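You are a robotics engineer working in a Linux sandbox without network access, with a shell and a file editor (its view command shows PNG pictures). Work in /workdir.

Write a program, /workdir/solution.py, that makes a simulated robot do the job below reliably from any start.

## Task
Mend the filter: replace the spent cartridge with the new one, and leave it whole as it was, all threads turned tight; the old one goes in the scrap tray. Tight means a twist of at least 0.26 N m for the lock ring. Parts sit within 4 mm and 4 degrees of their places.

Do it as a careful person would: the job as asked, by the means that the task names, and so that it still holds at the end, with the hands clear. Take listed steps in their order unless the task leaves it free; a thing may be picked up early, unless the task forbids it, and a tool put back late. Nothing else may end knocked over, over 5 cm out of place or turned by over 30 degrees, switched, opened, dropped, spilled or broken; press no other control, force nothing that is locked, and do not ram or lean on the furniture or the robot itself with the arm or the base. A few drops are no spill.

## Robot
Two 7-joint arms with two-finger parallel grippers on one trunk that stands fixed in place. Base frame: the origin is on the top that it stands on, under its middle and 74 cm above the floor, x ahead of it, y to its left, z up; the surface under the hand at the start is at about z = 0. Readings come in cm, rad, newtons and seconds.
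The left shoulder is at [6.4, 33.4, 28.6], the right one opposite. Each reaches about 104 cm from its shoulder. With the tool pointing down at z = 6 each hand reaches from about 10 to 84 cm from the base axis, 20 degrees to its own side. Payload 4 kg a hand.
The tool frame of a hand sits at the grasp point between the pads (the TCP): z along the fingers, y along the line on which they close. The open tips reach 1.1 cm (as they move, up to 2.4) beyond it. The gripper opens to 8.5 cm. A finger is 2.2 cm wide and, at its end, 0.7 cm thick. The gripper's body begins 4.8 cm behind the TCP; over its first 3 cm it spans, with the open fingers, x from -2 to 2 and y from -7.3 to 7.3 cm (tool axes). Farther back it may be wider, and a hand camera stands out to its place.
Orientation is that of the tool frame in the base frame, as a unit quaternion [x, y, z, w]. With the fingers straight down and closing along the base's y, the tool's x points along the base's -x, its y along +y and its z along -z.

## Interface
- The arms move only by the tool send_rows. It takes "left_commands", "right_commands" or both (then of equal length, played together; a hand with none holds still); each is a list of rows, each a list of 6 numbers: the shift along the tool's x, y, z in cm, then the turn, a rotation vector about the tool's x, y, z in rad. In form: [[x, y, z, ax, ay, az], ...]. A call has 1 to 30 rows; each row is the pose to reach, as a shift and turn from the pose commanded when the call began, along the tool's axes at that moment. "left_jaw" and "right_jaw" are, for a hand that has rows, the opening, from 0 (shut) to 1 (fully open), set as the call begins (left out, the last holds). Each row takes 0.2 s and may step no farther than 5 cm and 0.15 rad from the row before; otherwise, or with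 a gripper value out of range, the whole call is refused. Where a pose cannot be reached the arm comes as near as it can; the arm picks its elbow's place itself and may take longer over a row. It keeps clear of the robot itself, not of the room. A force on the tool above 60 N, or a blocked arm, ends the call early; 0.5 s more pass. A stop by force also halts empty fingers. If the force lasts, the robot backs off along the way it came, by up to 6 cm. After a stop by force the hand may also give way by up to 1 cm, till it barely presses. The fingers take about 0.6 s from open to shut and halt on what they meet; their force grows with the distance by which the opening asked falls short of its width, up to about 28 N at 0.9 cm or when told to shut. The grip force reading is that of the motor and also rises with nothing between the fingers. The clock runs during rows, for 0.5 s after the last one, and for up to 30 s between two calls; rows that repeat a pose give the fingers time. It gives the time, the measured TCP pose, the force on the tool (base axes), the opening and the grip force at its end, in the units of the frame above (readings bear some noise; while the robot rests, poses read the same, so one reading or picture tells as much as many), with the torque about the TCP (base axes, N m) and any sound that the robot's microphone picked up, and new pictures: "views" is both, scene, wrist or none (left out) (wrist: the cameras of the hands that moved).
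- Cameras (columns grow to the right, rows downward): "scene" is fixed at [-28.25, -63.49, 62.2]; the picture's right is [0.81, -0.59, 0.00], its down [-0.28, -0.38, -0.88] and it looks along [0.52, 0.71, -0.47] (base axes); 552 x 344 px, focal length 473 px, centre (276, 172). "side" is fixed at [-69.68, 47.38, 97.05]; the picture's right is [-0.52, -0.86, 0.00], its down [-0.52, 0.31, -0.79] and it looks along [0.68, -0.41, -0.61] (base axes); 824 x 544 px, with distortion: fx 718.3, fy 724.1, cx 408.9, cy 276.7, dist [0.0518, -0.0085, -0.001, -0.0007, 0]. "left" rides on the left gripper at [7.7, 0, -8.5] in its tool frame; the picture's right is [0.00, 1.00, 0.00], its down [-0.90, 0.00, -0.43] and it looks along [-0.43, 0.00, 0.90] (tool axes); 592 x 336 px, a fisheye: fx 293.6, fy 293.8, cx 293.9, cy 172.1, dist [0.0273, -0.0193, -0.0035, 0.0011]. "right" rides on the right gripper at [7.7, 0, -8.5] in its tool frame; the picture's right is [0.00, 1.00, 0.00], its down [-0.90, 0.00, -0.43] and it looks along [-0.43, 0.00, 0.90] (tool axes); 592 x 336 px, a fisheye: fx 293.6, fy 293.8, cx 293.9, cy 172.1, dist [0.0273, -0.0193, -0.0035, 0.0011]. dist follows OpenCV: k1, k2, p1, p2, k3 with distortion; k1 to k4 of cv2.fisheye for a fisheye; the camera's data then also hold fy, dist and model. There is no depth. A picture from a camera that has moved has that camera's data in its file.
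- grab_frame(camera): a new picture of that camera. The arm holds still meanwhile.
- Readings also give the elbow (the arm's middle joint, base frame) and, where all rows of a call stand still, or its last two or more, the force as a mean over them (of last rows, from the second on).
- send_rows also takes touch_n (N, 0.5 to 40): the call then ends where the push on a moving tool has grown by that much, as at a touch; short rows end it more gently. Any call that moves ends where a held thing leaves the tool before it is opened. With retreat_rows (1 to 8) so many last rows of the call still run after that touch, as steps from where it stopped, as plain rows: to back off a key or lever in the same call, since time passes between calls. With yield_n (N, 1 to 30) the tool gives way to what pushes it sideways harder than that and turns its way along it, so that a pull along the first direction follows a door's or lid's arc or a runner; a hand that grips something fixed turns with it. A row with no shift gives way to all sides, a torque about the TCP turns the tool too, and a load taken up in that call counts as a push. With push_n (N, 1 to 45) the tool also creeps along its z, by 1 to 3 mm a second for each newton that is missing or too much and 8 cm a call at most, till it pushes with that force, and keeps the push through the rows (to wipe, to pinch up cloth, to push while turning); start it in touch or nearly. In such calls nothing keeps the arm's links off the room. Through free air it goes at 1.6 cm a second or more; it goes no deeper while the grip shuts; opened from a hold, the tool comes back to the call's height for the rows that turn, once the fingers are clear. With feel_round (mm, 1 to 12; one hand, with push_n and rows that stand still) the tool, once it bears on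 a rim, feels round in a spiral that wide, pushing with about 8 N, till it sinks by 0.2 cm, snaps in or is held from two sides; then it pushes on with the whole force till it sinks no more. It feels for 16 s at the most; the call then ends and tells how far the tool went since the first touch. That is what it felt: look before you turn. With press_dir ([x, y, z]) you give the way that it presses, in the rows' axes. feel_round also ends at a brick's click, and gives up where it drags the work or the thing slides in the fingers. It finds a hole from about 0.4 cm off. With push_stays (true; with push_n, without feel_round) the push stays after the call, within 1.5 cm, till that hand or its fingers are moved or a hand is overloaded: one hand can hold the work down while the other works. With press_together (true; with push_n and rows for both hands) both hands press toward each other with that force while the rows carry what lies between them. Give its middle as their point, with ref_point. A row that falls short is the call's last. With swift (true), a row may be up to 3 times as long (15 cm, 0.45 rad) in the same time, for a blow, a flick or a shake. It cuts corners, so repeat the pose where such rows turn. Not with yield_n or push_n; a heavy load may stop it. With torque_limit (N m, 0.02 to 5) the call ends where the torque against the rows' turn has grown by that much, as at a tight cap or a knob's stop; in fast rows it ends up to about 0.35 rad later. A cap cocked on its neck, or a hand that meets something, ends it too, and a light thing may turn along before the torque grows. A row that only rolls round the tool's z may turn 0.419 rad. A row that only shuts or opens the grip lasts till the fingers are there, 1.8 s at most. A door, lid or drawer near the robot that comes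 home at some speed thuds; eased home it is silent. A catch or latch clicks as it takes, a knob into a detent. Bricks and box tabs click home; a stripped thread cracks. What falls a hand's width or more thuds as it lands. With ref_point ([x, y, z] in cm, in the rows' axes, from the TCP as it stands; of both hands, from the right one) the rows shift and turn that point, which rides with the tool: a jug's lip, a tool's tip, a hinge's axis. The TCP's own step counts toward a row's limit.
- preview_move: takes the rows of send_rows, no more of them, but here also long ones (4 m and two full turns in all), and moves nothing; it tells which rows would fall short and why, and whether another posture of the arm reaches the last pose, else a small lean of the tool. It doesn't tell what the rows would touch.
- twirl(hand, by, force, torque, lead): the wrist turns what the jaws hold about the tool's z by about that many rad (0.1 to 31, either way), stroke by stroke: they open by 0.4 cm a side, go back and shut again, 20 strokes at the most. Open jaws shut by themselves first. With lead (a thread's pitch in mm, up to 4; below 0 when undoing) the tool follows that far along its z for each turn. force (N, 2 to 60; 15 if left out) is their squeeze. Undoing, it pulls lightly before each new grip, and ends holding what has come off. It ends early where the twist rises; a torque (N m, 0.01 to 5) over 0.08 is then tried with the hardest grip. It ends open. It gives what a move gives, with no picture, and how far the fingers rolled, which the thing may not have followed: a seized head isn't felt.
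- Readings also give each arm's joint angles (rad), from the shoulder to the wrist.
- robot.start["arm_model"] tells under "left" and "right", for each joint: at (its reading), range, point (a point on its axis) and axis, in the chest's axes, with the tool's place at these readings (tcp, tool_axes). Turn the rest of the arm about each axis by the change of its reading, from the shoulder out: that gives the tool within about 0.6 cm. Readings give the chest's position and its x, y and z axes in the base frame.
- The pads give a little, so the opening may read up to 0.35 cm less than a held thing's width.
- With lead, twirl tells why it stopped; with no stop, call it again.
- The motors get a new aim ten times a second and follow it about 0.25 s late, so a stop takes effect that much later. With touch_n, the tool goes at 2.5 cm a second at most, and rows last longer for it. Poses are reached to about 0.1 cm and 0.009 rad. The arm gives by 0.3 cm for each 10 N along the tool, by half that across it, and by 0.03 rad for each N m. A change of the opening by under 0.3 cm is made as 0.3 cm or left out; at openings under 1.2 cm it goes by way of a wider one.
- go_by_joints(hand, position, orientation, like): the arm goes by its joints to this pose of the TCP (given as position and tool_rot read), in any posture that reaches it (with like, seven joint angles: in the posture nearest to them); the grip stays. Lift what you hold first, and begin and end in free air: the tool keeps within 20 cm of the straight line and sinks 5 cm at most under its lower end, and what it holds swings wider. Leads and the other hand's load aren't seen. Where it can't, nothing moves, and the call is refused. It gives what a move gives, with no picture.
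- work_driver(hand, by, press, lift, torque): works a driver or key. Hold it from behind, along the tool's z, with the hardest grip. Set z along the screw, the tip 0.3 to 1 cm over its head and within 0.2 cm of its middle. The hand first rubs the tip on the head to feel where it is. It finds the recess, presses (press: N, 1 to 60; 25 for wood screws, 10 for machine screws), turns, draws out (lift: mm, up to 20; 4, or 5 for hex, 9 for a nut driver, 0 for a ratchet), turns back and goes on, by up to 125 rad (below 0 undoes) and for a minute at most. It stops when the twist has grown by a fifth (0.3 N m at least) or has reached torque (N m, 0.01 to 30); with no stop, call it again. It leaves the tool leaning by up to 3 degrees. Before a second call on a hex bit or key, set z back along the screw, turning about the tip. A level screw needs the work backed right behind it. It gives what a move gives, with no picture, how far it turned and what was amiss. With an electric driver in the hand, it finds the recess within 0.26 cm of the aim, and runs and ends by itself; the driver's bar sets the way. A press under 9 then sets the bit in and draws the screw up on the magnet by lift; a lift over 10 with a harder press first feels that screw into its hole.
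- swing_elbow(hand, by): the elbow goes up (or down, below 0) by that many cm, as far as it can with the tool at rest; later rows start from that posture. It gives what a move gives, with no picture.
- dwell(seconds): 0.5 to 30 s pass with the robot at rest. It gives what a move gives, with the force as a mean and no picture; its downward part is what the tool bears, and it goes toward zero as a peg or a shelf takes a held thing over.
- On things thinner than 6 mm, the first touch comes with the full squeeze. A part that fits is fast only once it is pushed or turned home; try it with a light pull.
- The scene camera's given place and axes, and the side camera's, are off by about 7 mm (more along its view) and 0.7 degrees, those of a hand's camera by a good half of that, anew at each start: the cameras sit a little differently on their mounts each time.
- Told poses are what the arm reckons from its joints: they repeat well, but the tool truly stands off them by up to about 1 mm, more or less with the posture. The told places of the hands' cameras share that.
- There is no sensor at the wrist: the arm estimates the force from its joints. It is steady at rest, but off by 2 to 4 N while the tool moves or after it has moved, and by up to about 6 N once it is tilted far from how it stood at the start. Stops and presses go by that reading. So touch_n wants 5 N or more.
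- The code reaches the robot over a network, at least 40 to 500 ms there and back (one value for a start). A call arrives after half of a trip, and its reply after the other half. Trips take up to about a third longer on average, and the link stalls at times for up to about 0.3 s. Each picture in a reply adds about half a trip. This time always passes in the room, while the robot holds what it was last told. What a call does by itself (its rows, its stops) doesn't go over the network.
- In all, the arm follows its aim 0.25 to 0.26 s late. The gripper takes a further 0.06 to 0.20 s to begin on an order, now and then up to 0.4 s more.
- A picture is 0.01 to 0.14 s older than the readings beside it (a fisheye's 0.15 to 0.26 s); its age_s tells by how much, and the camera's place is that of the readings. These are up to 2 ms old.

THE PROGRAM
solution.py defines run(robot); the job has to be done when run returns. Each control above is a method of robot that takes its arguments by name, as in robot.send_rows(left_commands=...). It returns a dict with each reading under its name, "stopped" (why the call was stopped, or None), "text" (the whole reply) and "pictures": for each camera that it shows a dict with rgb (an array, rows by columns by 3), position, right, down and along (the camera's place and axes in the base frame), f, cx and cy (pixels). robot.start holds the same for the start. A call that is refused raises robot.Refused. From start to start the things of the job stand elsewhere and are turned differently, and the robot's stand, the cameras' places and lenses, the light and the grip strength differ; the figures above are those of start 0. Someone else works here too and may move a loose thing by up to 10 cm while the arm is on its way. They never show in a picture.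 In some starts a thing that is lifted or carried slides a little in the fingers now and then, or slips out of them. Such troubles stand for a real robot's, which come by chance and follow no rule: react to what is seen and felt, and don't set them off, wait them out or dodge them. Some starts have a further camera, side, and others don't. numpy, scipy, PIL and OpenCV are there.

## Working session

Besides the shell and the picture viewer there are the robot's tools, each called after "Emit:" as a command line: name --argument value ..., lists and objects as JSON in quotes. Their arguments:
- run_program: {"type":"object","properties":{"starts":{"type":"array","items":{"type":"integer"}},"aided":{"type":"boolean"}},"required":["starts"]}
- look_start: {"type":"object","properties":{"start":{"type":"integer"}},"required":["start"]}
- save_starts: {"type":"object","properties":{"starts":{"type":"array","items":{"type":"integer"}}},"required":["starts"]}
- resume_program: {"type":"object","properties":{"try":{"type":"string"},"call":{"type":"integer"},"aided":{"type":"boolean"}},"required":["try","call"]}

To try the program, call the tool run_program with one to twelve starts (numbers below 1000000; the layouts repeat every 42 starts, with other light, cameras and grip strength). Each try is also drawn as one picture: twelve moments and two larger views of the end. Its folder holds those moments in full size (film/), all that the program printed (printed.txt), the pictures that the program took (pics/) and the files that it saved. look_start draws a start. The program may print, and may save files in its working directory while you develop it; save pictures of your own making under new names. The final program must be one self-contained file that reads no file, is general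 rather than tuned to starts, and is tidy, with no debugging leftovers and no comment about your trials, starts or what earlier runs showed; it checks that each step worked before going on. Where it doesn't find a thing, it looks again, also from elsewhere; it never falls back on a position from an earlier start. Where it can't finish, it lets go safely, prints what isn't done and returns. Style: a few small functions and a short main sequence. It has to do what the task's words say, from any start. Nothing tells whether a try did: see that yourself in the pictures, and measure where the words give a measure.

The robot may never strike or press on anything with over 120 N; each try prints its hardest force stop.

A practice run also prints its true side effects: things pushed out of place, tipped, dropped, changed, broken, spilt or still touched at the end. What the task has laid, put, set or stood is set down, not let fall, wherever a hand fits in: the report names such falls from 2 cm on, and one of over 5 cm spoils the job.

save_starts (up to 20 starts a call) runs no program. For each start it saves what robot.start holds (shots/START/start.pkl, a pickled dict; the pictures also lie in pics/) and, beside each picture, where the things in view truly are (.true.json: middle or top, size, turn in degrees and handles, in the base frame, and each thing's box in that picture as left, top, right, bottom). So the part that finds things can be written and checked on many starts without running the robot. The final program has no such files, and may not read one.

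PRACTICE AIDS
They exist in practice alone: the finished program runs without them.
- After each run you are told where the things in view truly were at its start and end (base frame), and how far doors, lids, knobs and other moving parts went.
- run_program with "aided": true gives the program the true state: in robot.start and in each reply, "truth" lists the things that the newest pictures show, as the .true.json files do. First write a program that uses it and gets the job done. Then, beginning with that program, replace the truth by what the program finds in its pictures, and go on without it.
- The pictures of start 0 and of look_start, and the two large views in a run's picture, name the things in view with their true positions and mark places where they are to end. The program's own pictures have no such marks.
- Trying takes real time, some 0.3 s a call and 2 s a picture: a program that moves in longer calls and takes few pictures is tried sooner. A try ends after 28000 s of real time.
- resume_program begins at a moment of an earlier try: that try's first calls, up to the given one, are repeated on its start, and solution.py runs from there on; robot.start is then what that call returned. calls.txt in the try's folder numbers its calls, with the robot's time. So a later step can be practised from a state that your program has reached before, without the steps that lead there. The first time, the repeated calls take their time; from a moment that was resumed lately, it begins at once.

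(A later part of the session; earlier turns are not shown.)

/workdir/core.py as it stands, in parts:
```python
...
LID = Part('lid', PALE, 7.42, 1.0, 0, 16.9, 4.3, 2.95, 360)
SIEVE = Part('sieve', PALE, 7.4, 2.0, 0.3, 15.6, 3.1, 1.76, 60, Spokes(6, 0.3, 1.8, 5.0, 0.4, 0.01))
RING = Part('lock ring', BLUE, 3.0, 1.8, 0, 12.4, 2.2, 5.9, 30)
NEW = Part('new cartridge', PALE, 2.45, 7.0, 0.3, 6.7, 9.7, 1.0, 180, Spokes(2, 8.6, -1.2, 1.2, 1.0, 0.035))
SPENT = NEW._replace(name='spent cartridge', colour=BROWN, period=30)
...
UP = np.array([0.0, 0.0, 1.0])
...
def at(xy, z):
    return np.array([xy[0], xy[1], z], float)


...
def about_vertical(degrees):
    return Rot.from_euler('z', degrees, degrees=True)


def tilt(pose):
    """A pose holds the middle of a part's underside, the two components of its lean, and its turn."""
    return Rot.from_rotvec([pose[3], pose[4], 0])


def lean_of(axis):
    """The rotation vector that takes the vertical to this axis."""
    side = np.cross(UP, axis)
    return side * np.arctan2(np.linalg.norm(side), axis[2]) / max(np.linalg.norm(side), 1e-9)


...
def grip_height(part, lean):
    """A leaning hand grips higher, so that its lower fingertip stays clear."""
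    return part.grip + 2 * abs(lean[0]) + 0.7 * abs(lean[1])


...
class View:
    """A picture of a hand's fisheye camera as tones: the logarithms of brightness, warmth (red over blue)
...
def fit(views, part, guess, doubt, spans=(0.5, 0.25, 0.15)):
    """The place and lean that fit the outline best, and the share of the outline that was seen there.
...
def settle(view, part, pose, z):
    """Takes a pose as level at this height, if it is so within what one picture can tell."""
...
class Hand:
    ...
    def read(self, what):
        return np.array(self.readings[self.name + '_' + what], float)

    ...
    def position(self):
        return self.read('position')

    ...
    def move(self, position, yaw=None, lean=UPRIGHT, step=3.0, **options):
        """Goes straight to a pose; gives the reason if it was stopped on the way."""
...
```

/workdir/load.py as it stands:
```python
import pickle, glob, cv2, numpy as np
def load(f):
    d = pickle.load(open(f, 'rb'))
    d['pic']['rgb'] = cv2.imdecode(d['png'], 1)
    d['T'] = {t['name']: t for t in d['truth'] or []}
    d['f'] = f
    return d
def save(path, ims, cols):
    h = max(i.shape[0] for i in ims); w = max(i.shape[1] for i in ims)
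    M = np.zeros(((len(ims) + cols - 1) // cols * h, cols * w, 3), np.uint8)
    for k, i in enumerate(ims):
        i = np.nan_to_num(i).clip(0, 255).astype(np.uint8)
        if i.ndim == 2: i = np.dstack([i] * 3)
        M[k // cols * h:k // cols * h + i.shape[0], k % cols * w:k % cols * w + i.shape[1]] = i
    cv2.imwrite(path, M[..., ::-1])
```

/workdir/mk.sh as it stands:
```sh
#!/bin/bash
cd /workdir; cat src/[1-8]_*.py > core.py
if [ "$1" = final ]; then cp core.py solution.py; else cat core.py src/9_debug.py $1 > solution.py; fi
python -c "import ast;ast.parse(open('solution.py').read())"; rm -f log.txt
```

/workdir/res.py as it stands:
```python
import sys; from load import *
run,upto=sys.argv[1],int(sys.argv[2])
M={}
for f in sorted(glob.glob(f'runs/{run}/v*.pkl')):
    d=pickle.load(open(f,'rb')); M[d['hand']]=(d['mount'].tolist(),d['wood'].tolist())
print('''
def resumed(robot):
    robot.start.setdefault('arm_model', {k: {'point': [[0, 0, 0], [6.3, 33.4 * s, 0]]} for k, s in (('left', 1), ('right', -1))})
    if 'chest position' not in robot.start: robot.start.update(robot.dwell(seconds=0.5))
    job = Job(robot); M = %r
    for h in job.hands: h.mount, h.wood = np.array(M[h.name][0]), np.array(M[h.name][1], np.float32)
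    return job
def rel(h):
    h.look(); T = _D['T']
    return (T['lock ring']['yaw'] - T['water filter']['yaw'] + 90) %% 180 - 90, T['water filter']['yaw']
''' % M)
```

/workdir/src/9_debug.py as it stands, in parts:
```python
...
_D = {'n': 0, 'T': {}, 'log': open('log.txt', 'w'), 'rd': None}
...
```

Emit:
run_program --starts '[53,54,55,57,58,59,60,61,62,64,65,66]' --aided true

```text
start 53: the program ran to its end; ended at 760 s after 268 calls; force stops 0; side effects: none; picture: runs/039_start53/film.png
truly, at the start (base frame, cm): new cartridge middle [12.8, -10.3, 4.3], turned 25.0 degrees; grit sieve middle [16.5, 3.0, 16.6], turned -90.0 degrees; filter lid middle [16.5, 3.0, 18.9], turned -90.0 degrees; scrap top [16.5, 19.5, 0.4], turned -90.0 degrees; leaflet middle [42.4, 3.8, 13.3], turned -90.0 degrees; strainer basket middle [25.0, 44.5, 3.7], turned -90.0 degrees; scrap tray middle [16.5, 19.5, 1.3], turned -90.0 degrees; water filter middle [15.0, 3.0, 8.6], turned -90.0 degrees; leaflet middle [47.9, 57.0, 13.3], turned -90.0 degrees
truly, at the end (base frame, cm): new cartridge middle [16.5, 2.9, 11.0], turned 90.0 degrees; grit sieve middle [16.5, 3.0, 16.6], turned -90.0 degrees; filter lid middle [16.4, 3.1, 18.9], turned -91.0 degrees; spent cartridge middle [16.2, 19.6, 4.7], turned 150.0 degrees; scrap top [16.5, 19.5, 0.4], turned -90.0 degrees; juice bottle middle [31.5, -46.5, 6.4], turned -90.0 degrees; leaflet middle [47.9, 57.0, 13.3], turned -90.0 degrees; juice bottle middle [31.5, -55.0, 6.4], turned -90.0 degrees; juice bottle middle [23.5, -46.5, 6.4], turned -90.0 degrees; juice bottle middle [23.5, -55.0, 6.4], turned -90.0 degrees; pusher middle [28.0, 56.0, 4.5], turned -90.0 degrees; strainer basket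 middle [25.0, 44.5, 3.7], turned -90.0 degrees; juice bottle middle [15.5, -46.5, 6.4], turned -90.0 degrees; juice bottle middle [15.5, -55.0, 6.4], turned -90.0 degrees
The filter is mended.

start 54: the program ran to its end; ended at 815 s after 284 calls; force stops 0; side effects: none; picture: runs/039_start54/film.png
truly, at the start (base frame, cm): new cartridge middle [14.0, -15.2, 4.3], turned -133.0 degrees; grit sieve middle [16.5, 3.0, 16.6], turned -90.0 degrees; filter lid middle [16.5, 3.0, 18.9], turned -90.0 degrees; scrap top [16.5, 19.5, 0.4], turned -90.0 degrees; leaflet middle [44.0, -1.0, 13.3], turned -94.0 degrees; water filter middle [15.0, 3.0, 8.6], turned -90.0 degrees; scrap tray middle [16.5, 19.5, 1.3], turned -90.0 degrees; strainer basket middle [25.0, 44.5, 3.7], turned -90.0 degrees
truly, at the end (base frame, cm): new cartridge middle [16.6, 3.0, 11.0], turned 88.0 degrees; grit sieve middle [16.4, 3.1, 16.6], turned -91.0 degrees; filter lid middle [16.5, 3.0, 18.9], turned -90.0 degrees; spent cartridge middle [16.4, 19.7, 4.7], turned 149.0 degrees; scrap top [16.5, 19.5, 0.4], turned -90.0 degrees; juice bottle middle [31.5, -46.5, 6.4], turned -90.0 degrees; juice bottle middle [31.5, -55.0, 6.4], turned -90.0 degrees; leaflet middle [47.8, 57.0, 13.3], turned -90.0 degrees; juice bottle middle [23.5, -46.5, 6.4], turned -90.0 degrees; juice bottle middle [23.5, -55.0, 6.4], turned -90.0 degrees; pusher middle [28.0, 56.0, 4.5], turned -90.0 degrees; strainer basket middle [25.0, 44.5, 3.7], turned -90.0 degrees; juice bottle middle [15.5, -46.5, 6.4], turned -90.0 degrees; juice bottle middle [15.5, -55.0, 6.4], turned -90.0 degrees
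Looking again: the lock ring is not where it was
The filter is mended.

start 55: the program ran to its end; ended at 777 s after 271 calls; force stops 0; side effects: none; picture: runs/039_start55/film.png
truly, at the start (base frame, cm): new cartridge middle [11.1, -14.9, 4.3], turned -139.0 degrees; grit sieve middle [16.5, 3.0, 16.6], turned -90.0 degrees; filter lid middle [16.5, 3.0, 18.9], turned -90.0 degrees; scrap top [16.5, 19.5, 0.4], turned -90.0 degrees; leaflet middle [41.1, -2.8, 13.3], turned -96.0 degrees; water filter middle [15.0, 3.0, 8.6], turned -90.0 degrees; scrap tray middle [16.5, 19.5, 1.3], turned -90.0 degrees; strainer basket middle [25.0, 44.5, 3.7], turned -90.0 degrees
truly, at the end (base frame, cm): new cartridge middle [16.5, 3.1, 11.0], turned 91.0 degrees; grit sieve middle [16.5, 3.0, 16.6], turned -91.0 degrees; filter lid middle [16.7, 3.0, 18.9], turned -90.0 degrees; spent cartridge middle [16.7, 19.4, 4.7], turned 150.0 degrees; scrap top [16.5, 19.5, 0.4], turned -90.0 degrees; juice bottle middle [31.5, -46.5, 6.4], turned -90.0 degrees; leaflet middle [47.9, 57.0, 13.3], turned -90.0 degrees; juice bottle middle [31.5, -55.0, 6.4], turned -90.0 degrees; juice bottle middle [23.5, -46.5, 6.4], turned -90.0 degrees; juice bottle middle [23.5, -55.0, 6.4], turned -90.0 degrees; pusher middle [28.0, 56.0, 4.5], turned -90.0 degrees; strainer basket middle [25.0, 44.5, 3.7], turned -90.0 degrees; juice bottle middle [15.5, -46.5, 6.4], turned -90.0 degrees; juice bottle middle [15.5, -55.0, 6.4], turned -90.0 degrees
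The filter is mended.

start 57: the program ran to its end; ended at 736 s after 266 calls; force stops 0; side effects: none; picture: runs/039_start57/film.png
truly, at the start (base frame, cm): new cartridge middle [17.1, -11.2, 4.3], turned -73.0 degrees; grit sieve middle [16.5, 3.0, 16.6], turned -90.0 degrees; filter lid middle [16.5, 3.0, 18.9], turned -90.0 degrees; scrap top [16.5, 19.5, 0.4], turned -90.0 degrees; leaflet middle [47.4, 3.0, 13.3], turned -92.0 degrees; strainer basket middle [25.0, 44.5, 3.7], turned -90.0 degrees; scrap tray middle [16.5, 19.5, 1.3], turned -90.0 degrees; water filter middle [15.0, 3.0, 8.6], turned -90.0 degrees; leaflet middle [47.9, 57.0, 13.3], turned -90.0 degrees
truly, at the end (base frame, cm): new cartridge middle [16.5, 3.1, 11.0], turned -90.0 degrees; grit sieve middle [16.6, 3.0, 16.6], turned -90.0 degrees; filter lid middle [16.6, 3.1, 18.9], turned -90.0 degrees; spent cartridge middle [16.3, 19.5, 4.7], turned 151.0 degrees; scrap top [16.5, 19.5, 0.4], turned -90.0 degrees; juice bottle middle [31.5, -46.5, 6.4], turned -90.0 degrees; leaflet middle [47.9, 57.0, 13.3], turned -90.0 degrees; juice bottle middle [31.5, -55.0, 6.4], turned -90.0 degrees; juice bottle middle [23.5, -46.5, 6.4], turned -90.0 degrees; juice bottle middle [23.5, -55.0, 6.4], turned -90.0 degrees; pusher middle [28.0, 56.0, 4.5], turned -90.0 degrees; strainer basket middle [25.0, 44.5, 3.7], turned -90.0 degrees; juice bottle middle [15.5, -46.5, 6.4], turned -90.0 degrees; juice bottle middle [15.5, -55.0, 6.4], turned -90.0 degrees
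The filter is mended.

start 58: the program ran to its end; ended at 734 s after 281 calls; force stops 0; side effects: none; picture: runs/039_start58/film.png
truly, at the start (base frame, cm): new cartridge middle [23.1, -14.9, 4.3], turned -19.0 degrees; grit sieve middle [16.5, 3.0, 16.6], turned -90.0 degrees; filter lid middle [16.5, 3.0, 18.9], turned -90.0 degrees; scrap top [16.5, 19.5, 0.4], turned -90.0 degrees; leaflet middle [40.0, -15.2, 13.3], turned -94.0 degrees; leaflet middle [47.8, 57.0, 13.3], turned -90.0 degrees; water filter middle [15.0, 3.0, 8.6], turned -90.0 degrees; strainer basket middle [25.0, 44.5, 3.7], turned -90.0 degrees
truly, at the end (base frame, cm): new cartridge middle [16.5, 3.1, 11.0], turned 91.0 degrees; grit sieve middle [16.6, 3.1, 16.6], turned -90.0 degrees; filter lid middle [16.5, 3.1, 18.9], turned -90.0 degrees; spent cartridge middle [16.7, 19.5, 4.7], turned -118.0 degrees; scrap top [16.5, 19.5, 0.4], turned -90.0 degrees; juice bottle middle [31.5, -46.5, 6.4], turned -90.0 degrees; leaflet middle [47.8, 57.0, 13.3], turned -90.0 degrees; juice bottle middle [31.5, -55.0, 6.4], turned -90.0 degrees; juice bottle middle [23.5, -46.5, 6.4], turned -90.0 degrees; juice bottle middle [23.5, -55.0, 6.4], turned -90.0 degrees; pusher middle [28.0, 56.0, 4.5], turned -90.0 degrees; strainer basket middle [25.0, 44.5, 3.7], turned -90.0 degrees; juice bottle middle [15.5, -46.5, 6.4], turned -90.0 degrees; juice bottle middle [15.5, -55.0, 6.4], turned -90.0 degrees
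The filter is mended.

start 59: the program ran to its end; ended at 769 s after 274 calls; force stops 0; side effects: none; picture: runs/039_start59/film.png
truly, at the start (base frame, cm): new cartridge middle [11.9, -8.8, 4.3], turned 97.0 degrees; grit sieve middle [16.5, 3.0, 16.6], turned -90.0 degrees; filter lid middle [16.5, 3.0, 18.9], turned -90.0 degrees; scrap top [16.5, 19.5, 0.4], turned -90.0 degrees; leaflet middle [47.5, -7.7, 13.3], turned -89.0 degrees; water filter middle [15.0, 3.0, 8.6], turned -90.0 degrees
truly, at the end (base frame, cm): new cartridge middle [16.5, 3.0, 11.0], turned 89.0 degrees; grit sieve middle [16.5, 3.0, 16.6], turned -93.0 degrees; filter lid middle [16.5, 3.0, 18.9], turned -91.0 degrees; lock ring middle [16.5, 3.0, 13.3], turned -104.0 degrees; spent cartridge middle [16.4, 19.4, 4.7], turned -120.0 degrees; scrap top [16.5, 19.5, 0.4], turned -90.0 degrees; juice bottle middle [31.5, -46.5, 6.4], turned -90.0 degrees; leaflet middle [47.9, 57.0, 13.3], turned -90.0 degrees; juice bottle middle [31.5, -55.0, 6.4], turned -90.0 degrees; juice bottle middle [23.5, -46.5, 6.4], turned -90.0 degrees; juice bottle middle [23.5, -55.0, 6.4], turned -90.0 degrees; pusher middle [28.0, 56.0, 4.5], turned -90.0 degrees; strainer basket middle [25.0, 44.5, 3.7], turned -90.0 degrees; juice bottle middle [15.5, -46.5, 6.4], turned -90.0 degrees; juice bottle middle [15.5, -55.0, 6.4], turned -90.0 degrees
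The filter is mended.

start 60: the program ran to its end; ended at 804 s after 270 calls; force stops 0; side effects: none; picture: runs/039_start60/film.png
truly, at the start (base frame, cm): new cartridge middle [14.9, -11.9, 4.3], turned 58.0 degrees; grit sieve middle [16.5, 3.0, 16.6], turned -90.0 degrees; filter lid middle [16.5, 3.0, 18.9], turned -90.0 degrees; scrap top [16.5, 19.5, 0.4], turned -90.0 degrees; leaflet middle [46.2, -13.7, 13.3], turned -94.0 degrees; water filter middle [15.0, 3.0, 8.6], turned -90.0 degrees; scrap tray middle [16.5, 19.5, 1.3], turned -90.0 degrees; strainer basket middle [25.0, 44.5, 3.7], turned -90.0 degrees
truly, at the end (base frame, cm): new cartridge middle [16.5, 3.0, 11.0], turned 88.0 degrees; grit sieve middle [16.5, 3.0, 16.6], turned -88.0 degrees; filter lid middle [16.6, 3.0, 18.9], turned -91.0 degrees; spent cartridge middle [16.6, 19.3, 4.7], turned 149.0 degrees; scrap top [16.5, 19.5, 0.4], turned -90.0 degrees; juice bottle middle [31.5, -46.5, 6.4], turned -90.0 degrees; juice bottle middle [31.5, -55.0, 6.4], turned -90.0 degrees; leaflet middle [47.9, 57.0, 13.3], turned -90.0 degrees; juice bottle middle [23.5, -46.5, 6.4], turned -90.0 degrees; juice bottle middle [23.5, -55.0, 6.4], turned -90.0 degrees; pusher middle [28.0, 56.0, 4.5], turned -90.0 degrees; strainer basket middle [25.0, 44.5, 3.7], turned -90.0 degrees; juice bottle middle [15.5, -46.5, 6.4], turned -90.0 degrees; juice bottle middle [15.5, -55.0, 6.4], turned -90.0 degrees
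The filter is mended.

start 61: the program ran to its end; ended at 759 s after 282 calls; force stops 0; side effects: none; picture: runs/039_start61/film.png
truly, at the start (base frame, cm): new cartridge middle [12.8, -10.9, 4.3], turned 117.0 degrees; grit sieve middle [16.5, 3.0, 16.6], turned -90.0 degrees; filter lid middle [16.5, 3.0, 18.9], turned -90.0 degrees; scrap top [16.5, 19.5, 0.4], turned -90.0 degrees; leaflet middle [47.2, -3.6, 13.3], turned -90.0 degrees; water filter middle [15.0, 3.0, 8.6], turned -90.0 degrees
truly, at the end (base frame, cm): new cartridge middle [16.5, 3.0, 11.0], turned 88.0 degrees; grit sieve middle [16.5, 3.1, 16.6], turned -91.0 degrees; filter lid middle [16.6, 3.2, 18.9], turned -90.0 degrees; spent cartridge middle [16.4, 19.7, 4.7], turned 150.0 degrees; scrap top [16.5, 19.5, 0.4], turned -90.0 degrees; juice bottle middle [31.5, -46.5, 6.4], turned -90.0 degrees; juice bottle middle [31.5, -55.0, 6.4], turned -90.0 degrees; leaflet middle [47.8, 57.0, 13.3], turned -90.0 degrees; juice bottle middle [23.5, -46.5, 6.4], turned -90.0 degrees; juice bottle middle [23.5, -55.0, 6.4], turned -90.0 degrees; pusher middle [28.0, 56.0, 4.5], turned -90.0 degrees; strainer basket middle [25.0, 44.5, 3.7], turned -90.0 degrees; juice bottle middle [15.5, -46.5, 6.4], turned -90.0 degrees; juice bottle middle [15.5, -55.0, 6.4], turned -90.0 degrees
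The filter is mended.

start 62: the program ran to its end; ended at 743 s after 279 calls; force stops 0; side effects: none; picture: runs/039_start62/film.png
truly, at the start (base frame, cm): new cartridge middle [22.1, -15.1, 4.3], turned -49.0 degrees; grit sieve middle [16.5, 3.0, 16.6], turned -90.0 degrees; filter lid middle [16.5, 3.0, 18.9], turned -90.0 degrees; spent cartridge middle [16.5, 3.0, 11.0], turned -90.0 degrees; scrap top [16.5, 19.5, 0.4], turned -90.0 degrees; leaflet middle [45.2, -9.2, 13.3], turned -90.0 degrees; water filter middle [15.0, 3.0, 8.6], turned -90.0 degrees
truly, at the end (base frame, cm): new cartridge middle [16.6, 3.0, 11.0], turned -91.0 degrees; grit sieve middle [16.5, 3.0, 16.6], turned -90.0 degrees; filter lid middle [16.4, 3.0, 18.9], turned -90.0 degrees; spent cartridge middle [16.3, 19.4, 4.7], turned 150.0 degrees; scrap top [16.5, 19.5, 0.4], turned -90.0 degrees; juice bottle middle [31.5, -46.5, 6.4], turned -90.0 degrees; juice bottle middle [31.5, -55.0, 6.4], turned -90.0 degrees; leaflet middle [47.9, 57.0, 13.3], turned -90.0 degrees; juice bottle middle [23.5, -46.5, 6.4], turned -90.0 degrees; juice bottle middle [23.5, -55.0, 6.4], turned -90.0 degrees; pusher middle [28.0, 56.0, 4.5], turned -90.0 degrees; strainer basket middle [25.0, 44.5, 3.7], turned -90.0 degrees; juice bottle middle [15.5, -46.5, 6.4], turned -90.0 degrees; juice bottle middle [15.5, -55.0, 6.4], turned -90.0 degrees
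The filter is mended.

start 64: the program ran to its end; ended at 797 s after 286 calls; force stops 0; side effects: none; picture: runs/039_start64/film.png
truly, at the start (base frame, cm): new cartridge middle [8.7, -12.7, 4.3], turned 80.0 degrees; grit sieve middle [16.5, 3.0, 16.6], turned -90.0 degrees; filter lid middle [16.5, 3.0, 18.9], turned -90.0 degrees; scrap top [16.5, 19.5, 0.4], turned -90.0 degrees; leaflet middle [39.8, -3.6, 13.3], turned -81.0 degrees; water filter middle [15.0, 3.0, 8.6], turned -90.0 degrees; leaflet middle [47.9, 57.0, 13.3], turned -90.0 degrees; strainer basket middle [25.0, 44.5, 3.7], turned -90.0 degrees; pusher middle [28.0, 56.0, 4.5], turned -90.0 degrees
truly, at the end (base frame, cm): new cartridge middle [16.5, 3.0, 11.0], turned 91.0 degrees; grit sieve middle [16.5, 2.9, 16.6], turned -90.0 degrees; filter lid middle [16.6, 3.1, 18.9], turned -100.0 degrees; spent cartridge middle [16.5, 19.6, 4.7], turned 151.0 degrees; scrap top [16.5, 19.5, 0.4], turned -90.0 degrees; juice bottle middle [31.5, -46.5, 6.4], turned -90.0 degrees; leaflet middle [47.9, 57.0, 13.3], turned -90.0 degrees; juice bottle middle [31.5, -55.0, 6.4], turned -90.0 degrees; juice bottle middle [23.5, -46.5, 6.4], turned -90.0 degrees; juice bottle middle [23.5, -55.0, 6.4], turned -90.0 degrees; pusher middle [28.0, 56.0, 4.5], turned -90.0 degrees; strainer basket middle [25.0, 44.5, 3.7], turned -90.0 degrees; juice bottle middle [15.5, -46.5, 6.4], turned -90.0 degrees; juice bottle middle [15.5, -55.0, 6.4], turned -90.0 degrees
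Looking again: stopped in row 9 (left hand): the held thing left the tool; the commanded pose is now the measured one
Looking again: the new cartridge is not in the fingers
The filter is mended.

start 65: the program ran to its end; ended at 789 s after 266 calls; force stops 0; side effects: none; picture: runs/039_start65/film.png
truly, at the start (base frame, cm): new cartridge middle [8.2, -10.9, 4.3], turned -59.0 degrees; grit sieve middle [16.5, 3.0, 16.6], turned -90.0 degrees; filter lid middle [16.5, 3.0, 18.9], turned -90.0 degrees; scrap top [16.5, 19.5, 0.4], turned -90.0 degrees; leaflet middle [35.8, -6.7, 13.3], turned -89.0 degrees; water filter middle [15.0, 3.0, 8.6], turned -90.0 degrees; scrap tray middle [16.5, 19.5, 1.3], turned -90.0 degrees; strainer basket middle [25.0, 44.5, 3.7], turned -90.0 degrees
truly, at the end (base frame, cm): new cartridge middle [16.5, 3.0, 11.0], turned -92.0 degrees; grit sieve middle [16.6, 2.9, 16.6], turned -90.0 degrees; filter lid middle [16.7, 2.9, 18.9], turned -90.0 degrees; spent cartridge middle [16.4, 19.4, 4.7], turned 149.0 degrees; juice bottle middle [31.5, -46.5, 6.4], turned -90.0 degrees; juice bottle middle [31.5, -55.0, 6.4], turned -90.0 degrees; leaflet middle [47.8, 57.0, 13.3], turned -90.0 degrees; juice bottle middle [23.5, -46.5, 6.4], turned -90.0 degrees; juice bottle middle [23.5, -55.0, 6.4], turned -90.0 degrees; pusher middle [28.0, 56.0, 4.5], turned -90.0 degrees; strainer basket middle [25.0, 44.5, 3.7], turned -90.0 degrees; juice bottle middle [15.5, -46.5, 6.4], turned -90.0 degrees; juice bottle middle [15.5, -55.0, 6.4], turned -90.0 degrees
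The filter is mended.

start 66: the program ran to its end; ended at 711 s after 277 calls; force stops 0; side effects: none; picture: runs/039_start66/film.png
truly, at the start (base frame, cm): new cartridge middle [19.4, -16.9, 4.3], turned -165.0 degrees; grit sieve middle [16.5, 3.0, 16.6], turned -90.0 degrees; filter lid middle [16.5, 3.0, 18.9], turned -90.0 degrees; scrap top [16.5, 19.5, 0.4], turned -90.0 degrees; leaflet middle [44.8, -7.0, 13.3], turned -99.0 degrees; water filter middle [15.0, 3.0, 8.6], turned -90.0 degrees; scrap tray middle [16.5, 19.5, 1.3], turned -90.0 degrees; strainer basket middle [25.0, 44.5, 3.7], turned -90.0 degrees
truly, at the end (base frame, cm): new cartridge middle [16.5, 3.1, 11.0], turned -91.0 degrees; grit sieve middle [16.5, 3.0, 16.6], turned -90.0 degrees; filter lid middle [16.4, 3.0, 18.9], turned -89.0 degrees; spent cartridge middle [16.4, 19.6, 4.7], turned -120.0 degrees; scrap top [16.5, 19.5, 0.4], turned -90.0 degrees; juice bottle middle [31.5, -46.5, 6.4], turned -90.0 degrees; leaflet middle [47.8, 57.0, 13.3], turned -90.0 degrees; juice bottle middle [31.5, -55.0, 6.4], turned -90.0 degrees; juice bottle middle [23.5, -46.5, 6.4], turned -90.0 degrees; juice bottle middle [23.5, -55.0, 6.4], turned -90.0 degrees; pusher middle [28.0, 56.0, 4.5], turned -90.0 degrees; strainer basket middle [25.0, 44.5, 3.7], turned -90.0 degrees; juice bottle middle [15.5, -46.5, 6.4], turned -90.0 degrees; juice bottle middle [15.5, -55.0, 6.4], turned -90.0 degrees
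The filter is mended.
```

```bash
cd /workdir; python sm.py 039 | cut -c1-230 | grep -v "lid:"; grep -B3 -A8 "left the tool" runs/039_start64/log.txt | cut -c1-150
```

```text
== 039_start53  752.2
    629.6 TWISTS 0.62 [-0.04 -0.04 -0.03 0. -0.03 -0.04 0.44 0.32 0.19 0.71 1.1 ]
   ring/body [(0, -90), (27, -90), (16, -90)]
== 039_start54  806.2
    674.8 TWISTS 0.55 [0.07 0.08 0.09 0.02 0.43 0.16 0.54 0.44 0.28 0.31 0.64 0.77 0.78]
   ring/body [(0, -90), (-2, -90), (-12, -90)]
== 039_start55  763.9
    272.3 hang loc fit [-0.21 0.03 -0.16] [-1.1 -2.6] share 0.69 used [ 0.42 -0.09 -0. ] true [ 0.01 -0.01 -0.2 ] 1
    625.6 TWISTS 0.81 [-0.01 -0.02 -0.02 0.02 0.35 0.85 1.08 0.9 ]
   ring/body [(0, -90), (-10, -89), (-17, -89)]
== 039_start57  728.3
    599.6 TWISTS 0.59 [-0.04 -0.09 -0.07 -0.19 0.56 0.64 0.52 0.38]
   ring/body [(0, -90), (-10, -90), (-16, -90)]
== 039_start58  725.2
    610.3 TWISTS 0.54 [0.28 0.27 0.28 0.24 0.47 0.56 0.54 0.44 0.48 0.71 0.81 0.93 0.66 0.07 0.22 0.24 0.87]
   ring/body [(0, -90), (26, -90), (16, -90)]
== 039_start59  752.1
    637.1 TWISTS 0.59 [0.1 0.1 0.1 0.07 0.09 0.54 0.68 0.48 0.39 0.23 0.8 0.91 0.83]
   ring/body [(0, -90), (-3, -90), (-13, -91)]
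== 039_start60  794.5
    663.5 TWISTS 0.54 [ 0.11 0.11 0.11 -0.01 0.49 0.57 0.85 0.69]
   ring/body [(0, -90), (-4, -90), (-12, -90)]
== 039_start61  750.4
    630.4 TWISTS 0.63 [0.3 0.29 0.3 0.24 0.63 0.6 0.93 0.77 0.63 0.75 0.37 0.31 1.06 0.05 0.09 0.07 0.7 0.99 0.94]
    689.2 hang sie fit [ 0.1 -0.03 -0.6 ] [ 0.4 -0.6] share 0.61 used [-0.07 0.05 0.6 ] true [-0.03 0.01 -0.61] 0
   ring/body [(0, -90), (-7, -90), (-19, -90)]
== 039_start62  734.6
    616.3 TWISTS 0.57 [ 0.17 0.17 0.18 0.27 0.11 0.6 0.73 0.63 0.59 0.36 0.3 0.8 0.79 -0.07 -0.07 0.15 1.08]
   ring/body [(0, -90), (-5, -90), (-15, -90)]
== 039_start64  787.1
    94.4 stop send_rows left [ 21.96 -16.03 30.01] w 0.0 stopped in row 9 (left hand): the held thing left the tool; the commanded pose is now the 
    395.1 hang new fit [ 0.02 0.24 -0.57] [ 2.2 -0.2] share 0.57 used [-0.01 0.39 0. ] true [-0.08 0.06 -0.75] 0
    407.3 hang new fit [-0.15 -0.21 -0.13] [ 0.8 -0.5] share 0.46 used [0.22 0.39 0. ] true [-0.11 0.18 -1.04] 0
    415.4 stop send_rows left [ 9.01 -12.47 12.96] w 0.0 stopped in row 9 (left hand): the held thing left the tool; the commanded pose is now the 
    658.5 TWISTS 0.68 [ 0. -0.01 0.01 0. 0.48 0.69 0.8 0.75]
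   ring/body [(0, -90), (-5, -90), (-12, -90)]
== 039_start65  779.9
    654.4 TWISTS 0.71 [0.1 0.13 0.14 0.08 0.54 0.79 1.01 0.99]
   ring/body [(0, -90), (-5, -90), (-15, -90)]
== 039_start66  703.4
    589.3 TWISTS 0.67 [ 0.17 0.17 0.16 0.11 0.41 0.66 0.71 0.52 0.52 0.29 0.64 0.93 0.85 -0.01 0. 0.03 0.92]
   ring/body [(0, -90), (-4, -90), (-14, -90)]
  75.4   v013 lid [16.58  2.91 16.9 ] tilt 0 turn 0 err [ 0.08 -0.09  0.  ] tilt 0 yaw -90.0 
  79.2   v014 lid [16.59  2.92 16.9 ] tilt 0 turn 0 err [ 0.09 -0.08  0.  ] tilt 0 yaw -90.0 
  82.5   v015 lid [16.6   2.91 16.9 ] tilt 0 turn 0 err [ 0.1  -0.09  0.  ] tilt 0 yaw -90.0 
  94.4   stop send_rows left [ 21.96 -16.03  30.01] w 0.0 stopped in row 9 (left hand): the held thing left the tool; the commanded pose is now the  
 104.4   v016 lid [ 22.82 -13.09   0.  ] tilt 0 turn 0 err [ 0.02 -0.09  0.  ] tilt 0 yaw -100.0 
 110.7   v017 sie [16.57  2.91 15.6 ] tilt 0 turn 30 err [ 0.07 -0.09 -0.  ] tilt 0 yaw -90.0 
 116.8 WAY sieve aside left yaw 45 45 pitch 0 w 1.76 goal [36. 27.  0.] room 2.8 previews 1
 118.7   v018 sie [16.54  2.93 15.6 ] tilt 0 turn 30 err [ 0.04 -0.07 -0.  ] tilt 0 yaw -90.0 
 122.6   v019 sie [16.57  2.92 15.6 ] tilt 0 turn 30 err [ 0.07 -0.08 -0.  ] tilt 0 yaw -90.0 
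 126.0   v020 sie [16.57  2.89 15.6 ] tilt 0 turn 30 err [ 0.07 -0.11 -0.  ] tilt 0 yaw -90.0 
 138.7   hang sie fit [-0.01 -0.02  0.  ] [ 0.6 -0. ] share 0.64 used [0. 0. 0.] true [-0.05 -0.07 -0.07] 0
 153.1   stop send_rows left [35.99 26.95  3.12] w 1.76 stopped in row 10 (left hand): the force on the tool changed by as much as was asked; the  
--
 395.1   hang new fit [ 0.02  0.24 -0.57] [ 2.2 -0.2] share 0.57 used [-0.01  0.39  0.  ] true [-0.08  0.06 -0.75] 0
 402.9   stop send_rows left [16.59  3.11 19.93] w 1.0 stopped in row 16 (left hand): the force on the tool changed by as much as was asked; the  
 407.3   hang new fit [-0.15 -0.21 -0.13] [ 0.8 -0.5] share 0.46 used [0.22 0.39 0.  ] true [-0.11  0.18 -1.04] 0
 415.4   stop send_rows left [  9.01 -12.47  12.96] w 0.0 stopped in row 9 (left hand): the held thing left the tool; the commanded pose is now the  
 429.7   v043 new [  9.05 -12.41   0.  ] tilt 0 turn 80 err [ 0.15 -0.11  0.  ] tilt 0 yaw 81.0 
 437.8 WAY new cartridge in the filter left yaw 80.0 91.0 pitch 0 w 1.0 goal [16.54  2.93  6.7 ] room 1.9 previews 1
 437.8   v044 fil [16.56  2.91  0.  ] tilt 0 turn 0 err [ 0.06 -0.09  0.  ] tilt 0 yaw -90.0 
 441.4   v045 new [  9.03 -12.39   0.  ] tilt 0 turn 81 err [ 0.13 -0.09  0.  ] tilt 0 yaw 81.0 
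 448.5   v046 new [  9.05 -12.36   0.  ] tilt 0 turn 79 err [ 0.15 -0.06  0.  ] tilt 0 yaw 81.0 
 451.9   v047 new [  9.06 -12.37   0.  ] tilt 0 turn 79 err [ 0.16 -0.07  0.  ] tilt 0 yaw 81.0 
 464.1   hang new fit [-0.04  0.24  0.11] [1.9 0.3] share 0.64 used [0. 0. 0.] true [-0.1   0.08  0.02] 1
 474.9   stop send_rows left [16.54  2.81 16.35] w 1.0 stopped in row 3 (left hand): the force on the tool changed by as much as was asked; the c 
```

```bash
cd /workdir && cat > hg.py <<'E'
import sys; from load import *; from core import *
PARTS={'lid':(LID,'filter lid',2.0),'sie':(SIEVE,'grit sieve',1.0),'loc':(RING,'lock ring',0.9),'new':(NEW,'new cartridge',4.3),'spe':(SPENT,'spent cartridge',4.3)}
R=[]
for f in sorted(glob.glob('runs/03[0-9]*/v*setdown*.pkl')):
    d=load(f); part,n,half=PARTS[f[-7:-4]]; t=d['T'].get(n)
    if not t or t['tilt']>15 or abs(d['w']-part.width)>.35 and abs(d['w']-3)>.35: continue
    v=View(d['pic'],d['mount'],d['wood']); rot=Rot.from_quat(d['q'])
    lean=about_vertical(-d['yaw']).apply(lean_of(-rot.apply(UP)))
    exp=np.r_[d['p']-UP*grip_height(part,lean),0,0]
    true=np.array(t['centre'])-UP*half-exp[:3]
    if abs(true[2])>2: continue
    out=[]
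    for doubt in ((0.15,0.15,0.4,0.02,0.02),(0.15,0.15,0.6,0,0),(0.1,0.1,0.6,0,0)):
        pose,share=fit([v],part,exp,doubt)
        top=pose[:3]+tilt(pose).apply(UP)*part.edge-UP*part.edge
        out.append((top-exp[:3],np.degrees(tilt(pose).magnitude()),share,settle(v,part,pose,exp[2])[:3]-exp[:3]))
    R.append((f[-7:-4],f[5:22],true,t['tilt'],out,np.linalg.norm(lean)))
pickle.dump(R,open('hg.pk','wb'))
E
python hg.py; cat > hg2.py <<'E'
from load import *
np.set_printoptions(precision=2,suppress=True,linewidth=200)
R=pickle.load(open('hg.pk','rb'))
for k in ('lid','sie','loc','new','spe'):
    X=[r for r in R if r[0]==k]; T=np.array([r[2] for r in X]); print(k,len(X))
    def st(n,E): l=np.hypot(E[:,0],E[:,1]); print('   %-8s lat mean %.2f p95 %.2f max %.2f | z mean %.2f sd %.2f max %.2f'%(n,l.mean(),np.percentile(l,95),l.max(),E[:,2].mean(),E[:,2].std(),np.abs(E[:,2]).max()))
    st('none',-T); st('settle',np.array([r[4][0][3] for r in X])-T)
    for i in range(3): st('top%d'%i,np.array([r[4][i][0] for r in X])-T)
    print('   tilts true',sorted(r[3] for r in X)[-5:],'fit',np.sort([r[4][0][1] for r in X])[-5:],'share',np.sort([r[4][0][2] for r in X])[:4])
for r in R:
    if np.linalg.norm(r[2])>.3 or np.linalg.norm(r[4][1][0])>.3: print(r[0],r[1],'%.1f'%r[5],r[2],r[3],'|',r[4][0][0],'%.1f'%r[4][0][1],'|',r[4][1][0],'%.2f'%r[4][1][2])
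E
python hg2.py
```

```text
lid 81
   none     lat mean 0.08 p95 0.17 max 0.19 | z mean 0.02 sd 0.11 max 0.68
   settle   lat mean 0.10 p95 0.20 max 0.22 | z mean -0.00 sd 0.05 max 0.10
   top0     lat mean 0.10 p95 0.18 max 0.19 | z mean -0.01 sd 0.03 max 0.12
   top1     lat mean 0.11 p95 0.19 max 0.20 | z mean -0.01 sd 0.04 max 0.12
   top2     lat mean 0.11 p95 0.19 max 0.20 | z mean -0.01 sd 0.04 max 0.12
   tilts true [1, 1, 1, 1, 1] fit [0.69 0.78 0.79 0.82 0.9 ] share [0.71 0.76 0.76 0.77]
sie 81
   none     lat mean 0.09 p95 0.18 max 0.25 | z mean 0.01 sd 0.11 max 0.61
   settle   lat mean 0.11 p95 0.19 max 0.31 | z mean -0.01 sd 0.05 max 0.16
   top0     lat mean 0.11 p95 0.18 max 0.22 | z mean 0.02 sd 0.04 max 0.09
   top1     lat mean 0.11 p95 0.18 max 0.23 | z mean 0.01 sd 0.04 max 0.23
   top2     lat mean 0.11 p95 0.18 max 0.23 | z mean 0.01 sd 0.04 max 0.23
   tilts true [1, 1, 1, 1, 3] fit [0.75 0.78 1.07 1.11 2.76] share [0.51 0.52 0.54 0.54]
loc 78
   none     lat mean 0.08 p95 0.15 max 0.22 | z mean 0.04 sd 0.10 max 0.29
   settle   lat mean 0.14 p95 0.29 max 0.43 | z mean 0.04 sd 0.10 max 0.29
   top0     lat mean 0.12 p95 0.19 max 0.31 | z mean 0.00 sd 0.04 max 0.09
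   top1     lat mean 0.11 p95 0.19 max 0.27 | z mean 0.02 sd 0.05 max 0.13
   top2     lat mean 0.11 p95 0.19 max 0.26 | z mean 0.02 sd 0.05 max 0.12
   tilts true [1, 1, 1, 1, 1] fit [1.11 1.12 1.28 1.3  2.8 ] share [0.47 0.51 0.56 0.56]
new 46
   none     lat mean 0.15 p95 0.38 max 0.46 | z mean 0.10 sd 0.23 max 1.03
   settle   lat mean 0.19 p95 0.50 max 0.70 | z mean 0.08 sd 0.21 max 1.03
   top0     lat mean 0.17 p95 0.38 max 0.53 | z mean 0.08 sd 0.17 max 1.05
   top1     lat mean 0.18 p95 0.37 max 0.44 | z mean 0.08 sd 0.15 max 0.73
   top2     lat mean 0.17 p95 0.36 max 0.44 | z mean 0.07 sd 0.12 max 0.62
   tilts true [5, 6, 6, 6, 6] fit [2.92 3.03 3.18 3.29 3.49] share [0.41 0.53 0.56 0.58]
spe 41
   none     lat mean 0.12 p95 0.23 max 0.24 | z mean 0.00 sd 0.13 max 0.70
   settle   lat mean 0.13 p95 0.23 max 0.32 | z mean -0.02 sd 0.06 max 0.29
   top0     lat mean 0.12 p95 0.19 max 0.27 | z mean -0.04 sd 0.05 max 0.18
   top1     lat mean 0.12 p95 0.20 max 0.27 | z mean -0.05 sd 0.05 max 0.18
   top2     lat mean 0.12 p95 0.20 max 0.27 | z mean -0.05 sd 0.05 max 0.15
   tilts true [1, 1, 1, 1, 1] fit [1.39 1.43 1.54 1.62 2.02] share [0.44 0.46 0.47 0.47]
new 030_start28/v048_ 0.0 [0.03 0.04 0.1 ] 1 | [0.08 0.11 0.23] 3.0 | [0.09 0.13 0.29] 0.64
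sie 030_start28/v071_ 0.0 [-0.12  0.05 -0.46] 0 | [ 0.01 -0.   -0.44] 0.2 | [ 0.   -0.   -0.45] 0.63
lid 032_start14/v071_ 0.0 [-0.02 -0.08 -0.6 ] 0 | [-0.02 -0.14 -0.63] 0.3 | [-0.04 -0.13 -0.63] 0.84
new 032_start35/v042_ 0.0 [ 0.04 -0.04 -0.37] 0 | [-0.1   0.01 -0.29] 1.4 | [-0.1  -0.01 -0.29] 0.67
new 032_start7/v042_l 0.2 [ 0.03 -0.26 -0.06] 1 | [-0.03 -0.39 -0.03] 1.0 | [-0.04 -0.41 -0.02] 0.68
new 035_start1/v089_r 0.0 [ 0.03  0.09 -0.11] 1 | [0.04 0.24 0.3 ] 2.5 | [0.11 0.4  0.56] 0.63
spe 035_start3/v045_r 0.0 [0.08 0.14 0.29] 0 | [-0.07  0.26  0.26] 1.3 | [-0.07  0.27  0.26] 0.50
new 035_start4/v063_r 0.0 [-0.13 -0.25 -0.19] 6 | [ 0.05 -0.03 -0.04] 2.9 | [ 0.03 -0.01 -0.09] 0.58
new 035_start4/v064_r 0.0 [-0.18 -0.34 -0.15] 6 | [ 0.05 -0.03 -0.01] 3.5 | [ 0.03 -0.04 -0.06] 0.69
new 035_start4/v070_l 0.0 [ 0.05  0.17 -0.27] 0 | [-0.08  0.06 -0.28] 0.9 | [-0.08  0.06 -0.29] 0.63
new 036_start11/v065_ 0.0 [ 0.12 -0.44 -0.16] 6 | [ 0.13 -0.06 -0.01] 3.3 | [ 0.12 -0.07 -0.08] 0.60
new 036_start11/v066_ 0.0 [-0.12 -0.41 -0.18] 6 | [0.09 0.06 0.09] 3.2 | [ 0.09 -0.02 -0.13] 0.64
new 036_start11/v072_ 0.2 [ 0.03  0.31 -0.58] 1 | [-0.02  0.14 -0.54] 1.0 | [-0.02  0.11 -0.52] 0.69
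new 036_start11/v073_ 0.2 [ 0.16  0.23 -0.6 ] 1 | [-0.02 -0.05 -0.36] 2.3 | [-0.03 -0.03 -0.42] 0.62
new 036_start11/v088_ 0.0 [-0.12 -0.26 -0.11] 4 | [0.05 0.03 0.11] 2.9 | [0.06 0.06 0.21] 0.52
new 037_start49/v047_ 0.4 [ 0.   -0.08 -0.  ] 1 | [ 0.02 -0.32 -0.03] 2.4 | [ 0.02 -0.33  0.02] 0.76
new 037_start51/v050_ 0.4 [-0.09 -0.27 -0.01] 1 | [ 0.02 -0.31 -0.06] 1.9 | [ 0.01 -0.34 -0.03] 0.76
new 037_start77/v044_ 0.0 [ 0.02 -0.19  0.02] 0 | [-0.   -0.3   0.06] 2.2 | [-0.   -0.33  0.05] 0.62
new 037_start91/v043_ 0.4 [ 0.06 -0.38  0.  ] 0 | [ 0.02 -0.47  0.04] 2.7 | [ 0.02 -0.52  0.1 ] 0.77
spe 037_start98/v040_ 0.0 [-0.2   0.07 -0.7 ] 1 | [-0.13  0.16 -0.71] 0.2 | [-0.13  0.16 -0.71] 0.56
lid 037_start98/v075_ 0.0 [-0.07  0.03 -0.68] 0 | [ 0.02 -0.08 -0.63] 0.3 | [ 0.01 -0.08 -0.65] 0.90
new 038_start45/v013_ 0.0 [-0.04  0.31 -0.26] 5 | [ 0.02  0.05 -0.17] 1.1 | [ 0.03  0.05 -0.18] 0.60
loc 039_start54/v028_ 0.0 [-0.03  0.04  0.28] 0 | [-0.08  0.12  0.29] 0.6 | [-0.1   0.12  0.33] 0.68
sie 039_start59/v062_ 0.0 [ 0.14 -0.02 -0.3 ] 0 | [ 0.02 -0.   -0.29] 0.4 | [ 0.01 -0.02 -0.3 ] 0.63
loc 039_start61/v051_ 0.0 [-0.13 -0.03  0.29] 0 | [-0.07  0.11  0.27] 0.1 | [-0.07  0.11  0.27] 0.82
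sie 039_start61/v063_ 0.0 [-0.03  0.01 -0.61] 0 | [ 0.08 -0.04 -0.59] 0.7 | [ 0.09 -0.04 -0.59] 0.71
new 039_start64/v041_ 0.0 [-0.08  0.06 -0.74] 0 | [-0.01 -0.01 -0.62] 1.2 | [-0.01 -0.03 -0.6 ] 0.62
new 039_start64/v042_ 0.0 [-0.11  0.18 -1.03] 0 | [-0.21 -0.34  0.02] 1.9 | [-0.17 -0.23 -0.3 ] 0.51
```

```bash
cd /workdir && grep -A8 "WAY new" runs/039_start53/log.txt | cut -c1-150; t=$(grep "hang new" runs/039_start53/log.txt | awk '{print $1}'); grep -n " $t s" runs/039_start53/calls.txt
```

```text
 407.3 WAY new cartridge in the filter left yaw 26.0 90.0 pitch 0 w 1.0 goal [16.42  3.1   6.7 ] room 2.0 previews 1
 407.3   v039 fil [16.51  2.97  0.  ] tilt 0 turn 0 err [ 0.01 -0.03  0.  ] tilt 0 yaw -90.0 
 411.0   v040 new [ 12.76 -10.32   0.  ] tilt 0 turn 26 err [-0.04 -0.02  0.  ] tilt 0 yaw 25.0 
 417.9   v041 new [ 12.79 -10.36   0.  ] tilt 0 turn 27 err [-0.01 -0.06  0.  ] tilt 0 yaw 25.0 
 421.2   v042 new [ 12.85 -10.33   0.  ] tilt 0 turn 27 err [ 0.05 -0.03  0.  ] tilt 0 yaw 25.0 
 433.8   hang new fit [0.05 0.11 0.08] [1.7 0.1] share 0.66 used [0. 0. 0.] true [ 0.06 -0.07  0.  ] 0
 444.2   stop send_rows left [16.48  2.94 16.36] w 0.99 stopped in row 3 (left hand): the force on the tool changed by as much as was asked; the c 
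 449.6   v044 new [16.51  2.9   6.7 ] tilt 0 turn 90 err [ 0.01 -0.    0.  ] tilt 0 yaw 90.0 
 462.4 WAY lock ring in the filter right yaw -45 -45.0 pitch 0 w 5.9 goal [16.51  2.9  12.85] room 2.1 previews 1
142:142 433.8 s send_rows
```

```bash
cd /workdir && python res.py 039_start53 0 > x.py && cat >> x.py <<'E'
def run(robot):
    job = resumed(robot); h = job.left; _D['rd'] = h.readings
    c = np.array([16.48, 2.97, 16.4]); yaw = h.yaw
    for opt in ({}, {'yield_n': 4}, {'yield_n': 2}):
        for off in ((0, 0.3), (0, 0.5), (-0.5, 0), (0, -0.65)):
            p = c + at(off, 0)
            h.move(p + UP * 9, yaw, step=2)
            t = h.readings['time']
            stop = h.move(p - UP * 1.2, yaw, step=0.4, touch_n=7, **opt)
            print(opt, off, h.position - c, h.read('contact_force'), 'lean', np.degrees(h.lean).round(1), 'yaw %.1f' % h.yaw, 'w', h.width, '%.1fs' % (h.readings['time'] - t), (stop or '')[:60])
            h.move(at(c, h.position[2] + 1), yaw, step=0.5); h.move(c + UP * 9, yaw, step=1)
E
./mk.sh x.py
```

```text
(no output)
```

Emit:
resume_program --try "039_start53" --call 143 --aided true

```text
start 53: the program ran to its end; ended at 566 s after 55 calls; force stops 0; side effects: wf new is still touched; picture: runs/040_start53/film.png
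truly, at the start (base frame, cm): new cartridge middle [12.8, -10.3, 4.3], turned 25.0 degrees; grit sieve middle [16.5, 3.0, 16.6], turned -90.0 degrees; filter lid middle [16.5, 3.0, 18.9], turned -90.0 degrees; scrap top [16.5, 19.5, 0.4], turned -90.0 degrees; leaflet middle [42.4, 3.8, 13.3], turned -90.0 degrees; strainer basket middle [25.0, 44.5, 3.7], turned -90.0 degrees; scrap tray middle [16.5, 19.5, 1.3], turned -90.0 degrees; water filter middle [15.0, 3.0, 8.6], turned -90.0 degrees; leaflet middle [47.9, 57.0, 13.3], turned -90.0 degrees
truly, at the end (base frame, cm): new cartridge middle [16.5, 3.0, 20.1], turned 90.0 degrees; grit sieve middle [40.1, -27.9, 1.0], turned -90.0 degrees; filter lid middle [22.0, -20.0, 2.0], turned -91.0 degrees; lock ring middle [-0.1, 15.9, 0.9], turned 121.0 degrees; spent cartridge middle [16.2, 19.6, 4.7], turned 150.0 degrees; scrap top [16.5, 19.5, 0.4], turned -90.0 degrees; water filter middle [15.0, 3.0, 8.6], turned -90.0 degrees; scrap tray middle [16.5, 19.5, 1.3], turned -90.0 degrees; leaflet middle [42.4, 3.8, 13.3], turned -90.0 degrees; juice bottle middle [31.5, -46.5, 6.4], turned -90.0 degrees; juice bottle middle [31.5, -55.0, 6.4], turned -90.0 degrees; juice bottle middle [23.5, -46.5, 6.4], turned -90.0 degrees; juice bottle middle [23.5, -55.0, 6.4], turned -90.0 degrees; juice bottle middle [15.5, -46.5, 6.4], turned -90.0 degrees; juice bottle middle [15.5, -55.0, 6.4], turned -90.0 degrees
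{} (0, 0.3) [ 0.02  0.2  -0.03] [ 2.5 -6.6  0.1] lean [-0.   0.2  0. ] yaw 89.9 w 0.99 6.9s stopped in row 3 (left hand): the force on the tool changed 
{} (0, 0.5) [-0.01  0.24  0.48] [ 1.3 -3.2  0.1] lean [-0.2  0.7  0. ] yaw 89.8 w 0.99 5.5s stopped in row 24 (left hand): the force on the tool changed
{} (-0.5, 0) [-0.22  0.04  3.07] [ 4.6 -1.1 -0.8] lean [-0.6  0.3  0. ] yaw 89.9 w 0.99 4.2s stopped in row 17 (left hand): the force on the tool changed
{} (0, -0.65) [ 0.01 -0.65  6.55] [ 1.  -0.7  1.8] lean [-0.2  0.3  0. ] yaw 89.8 w 0.99 2.3s stopped in row 8 (left hand): the force on the tool changed 
{'yield_n': 4} (0, 0.3) [-0.01  0.17 -0.03] [ 2.4 -0.9  0.2] lean [0.3 0.3 0. ] yaw 90.2 w 0.99 6.9s stopped in row 3 (left hand): the force on the tool changed 
{'yield_n': 4} (0, 0.5) [ 0.    0.21 -0.02] [ 0.7 -3.3  0.7] lean [0.3 0.6 0. ] yaw 89.9 w 0.99 6.8s stopped in row 3 (left hand): the force on the tool changed 
{'yield_n': 4} (-0.5, 0) [-0.15  0.05  0.  ] [ 3.7 -2.  -0.2] lean [-0.8 -0.2  0. ] yaw 90.2 w 0.99 6.7s stopped in row 3 (left hand): the force on the tool changed 
{'yield_n': 4} (0, -0.65) [ 0.04 -0.66  6.56] [ 0.  -1.   1.2] lean [0.1 0.1 0. ] yaw 89.6 w 0.99 2.3s stopped in row 8 (left hand): the force on the tool changed 
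{'yield_n': 2} (0, 0.3) [ 0.    0.2  -0.05] [ 1.1 -1.4  0.6] lean [-0.   0.2  0. ] yaw 89.7 w 0.99 6.7s stopped in row 3 (left hand): the force on the tool changed 
{'yield_n': 2} (0, 0.5) [-0.01  0.21 -0.04] [ 0.7 -1.8  0.5] lean [0.1 0.6 0. ] yaw 90.1 w 0.99 6.8s stopped in row 4 (left hand): the force on the tool changed 
{'yield_n': 2} (-0.5, 0) [-0.12  0.05  0.  ] [ 0.4 -0.7  1.9] lean [-0.6  0.   0. ] yaw 90.2 w 0.99 6.8s stopped in row 3 (left hand): the force on the tool changed 
{'yield_n': 2} (0, -0.65) [ 0.   -0.65  6.58] [ 1.5 -2.4  1.8] lean [ 0.2 -0.1  0. ] yaw 90.0 w 0.99 2.3s stopped in row 8 (left hand): the force on the tool changed
```

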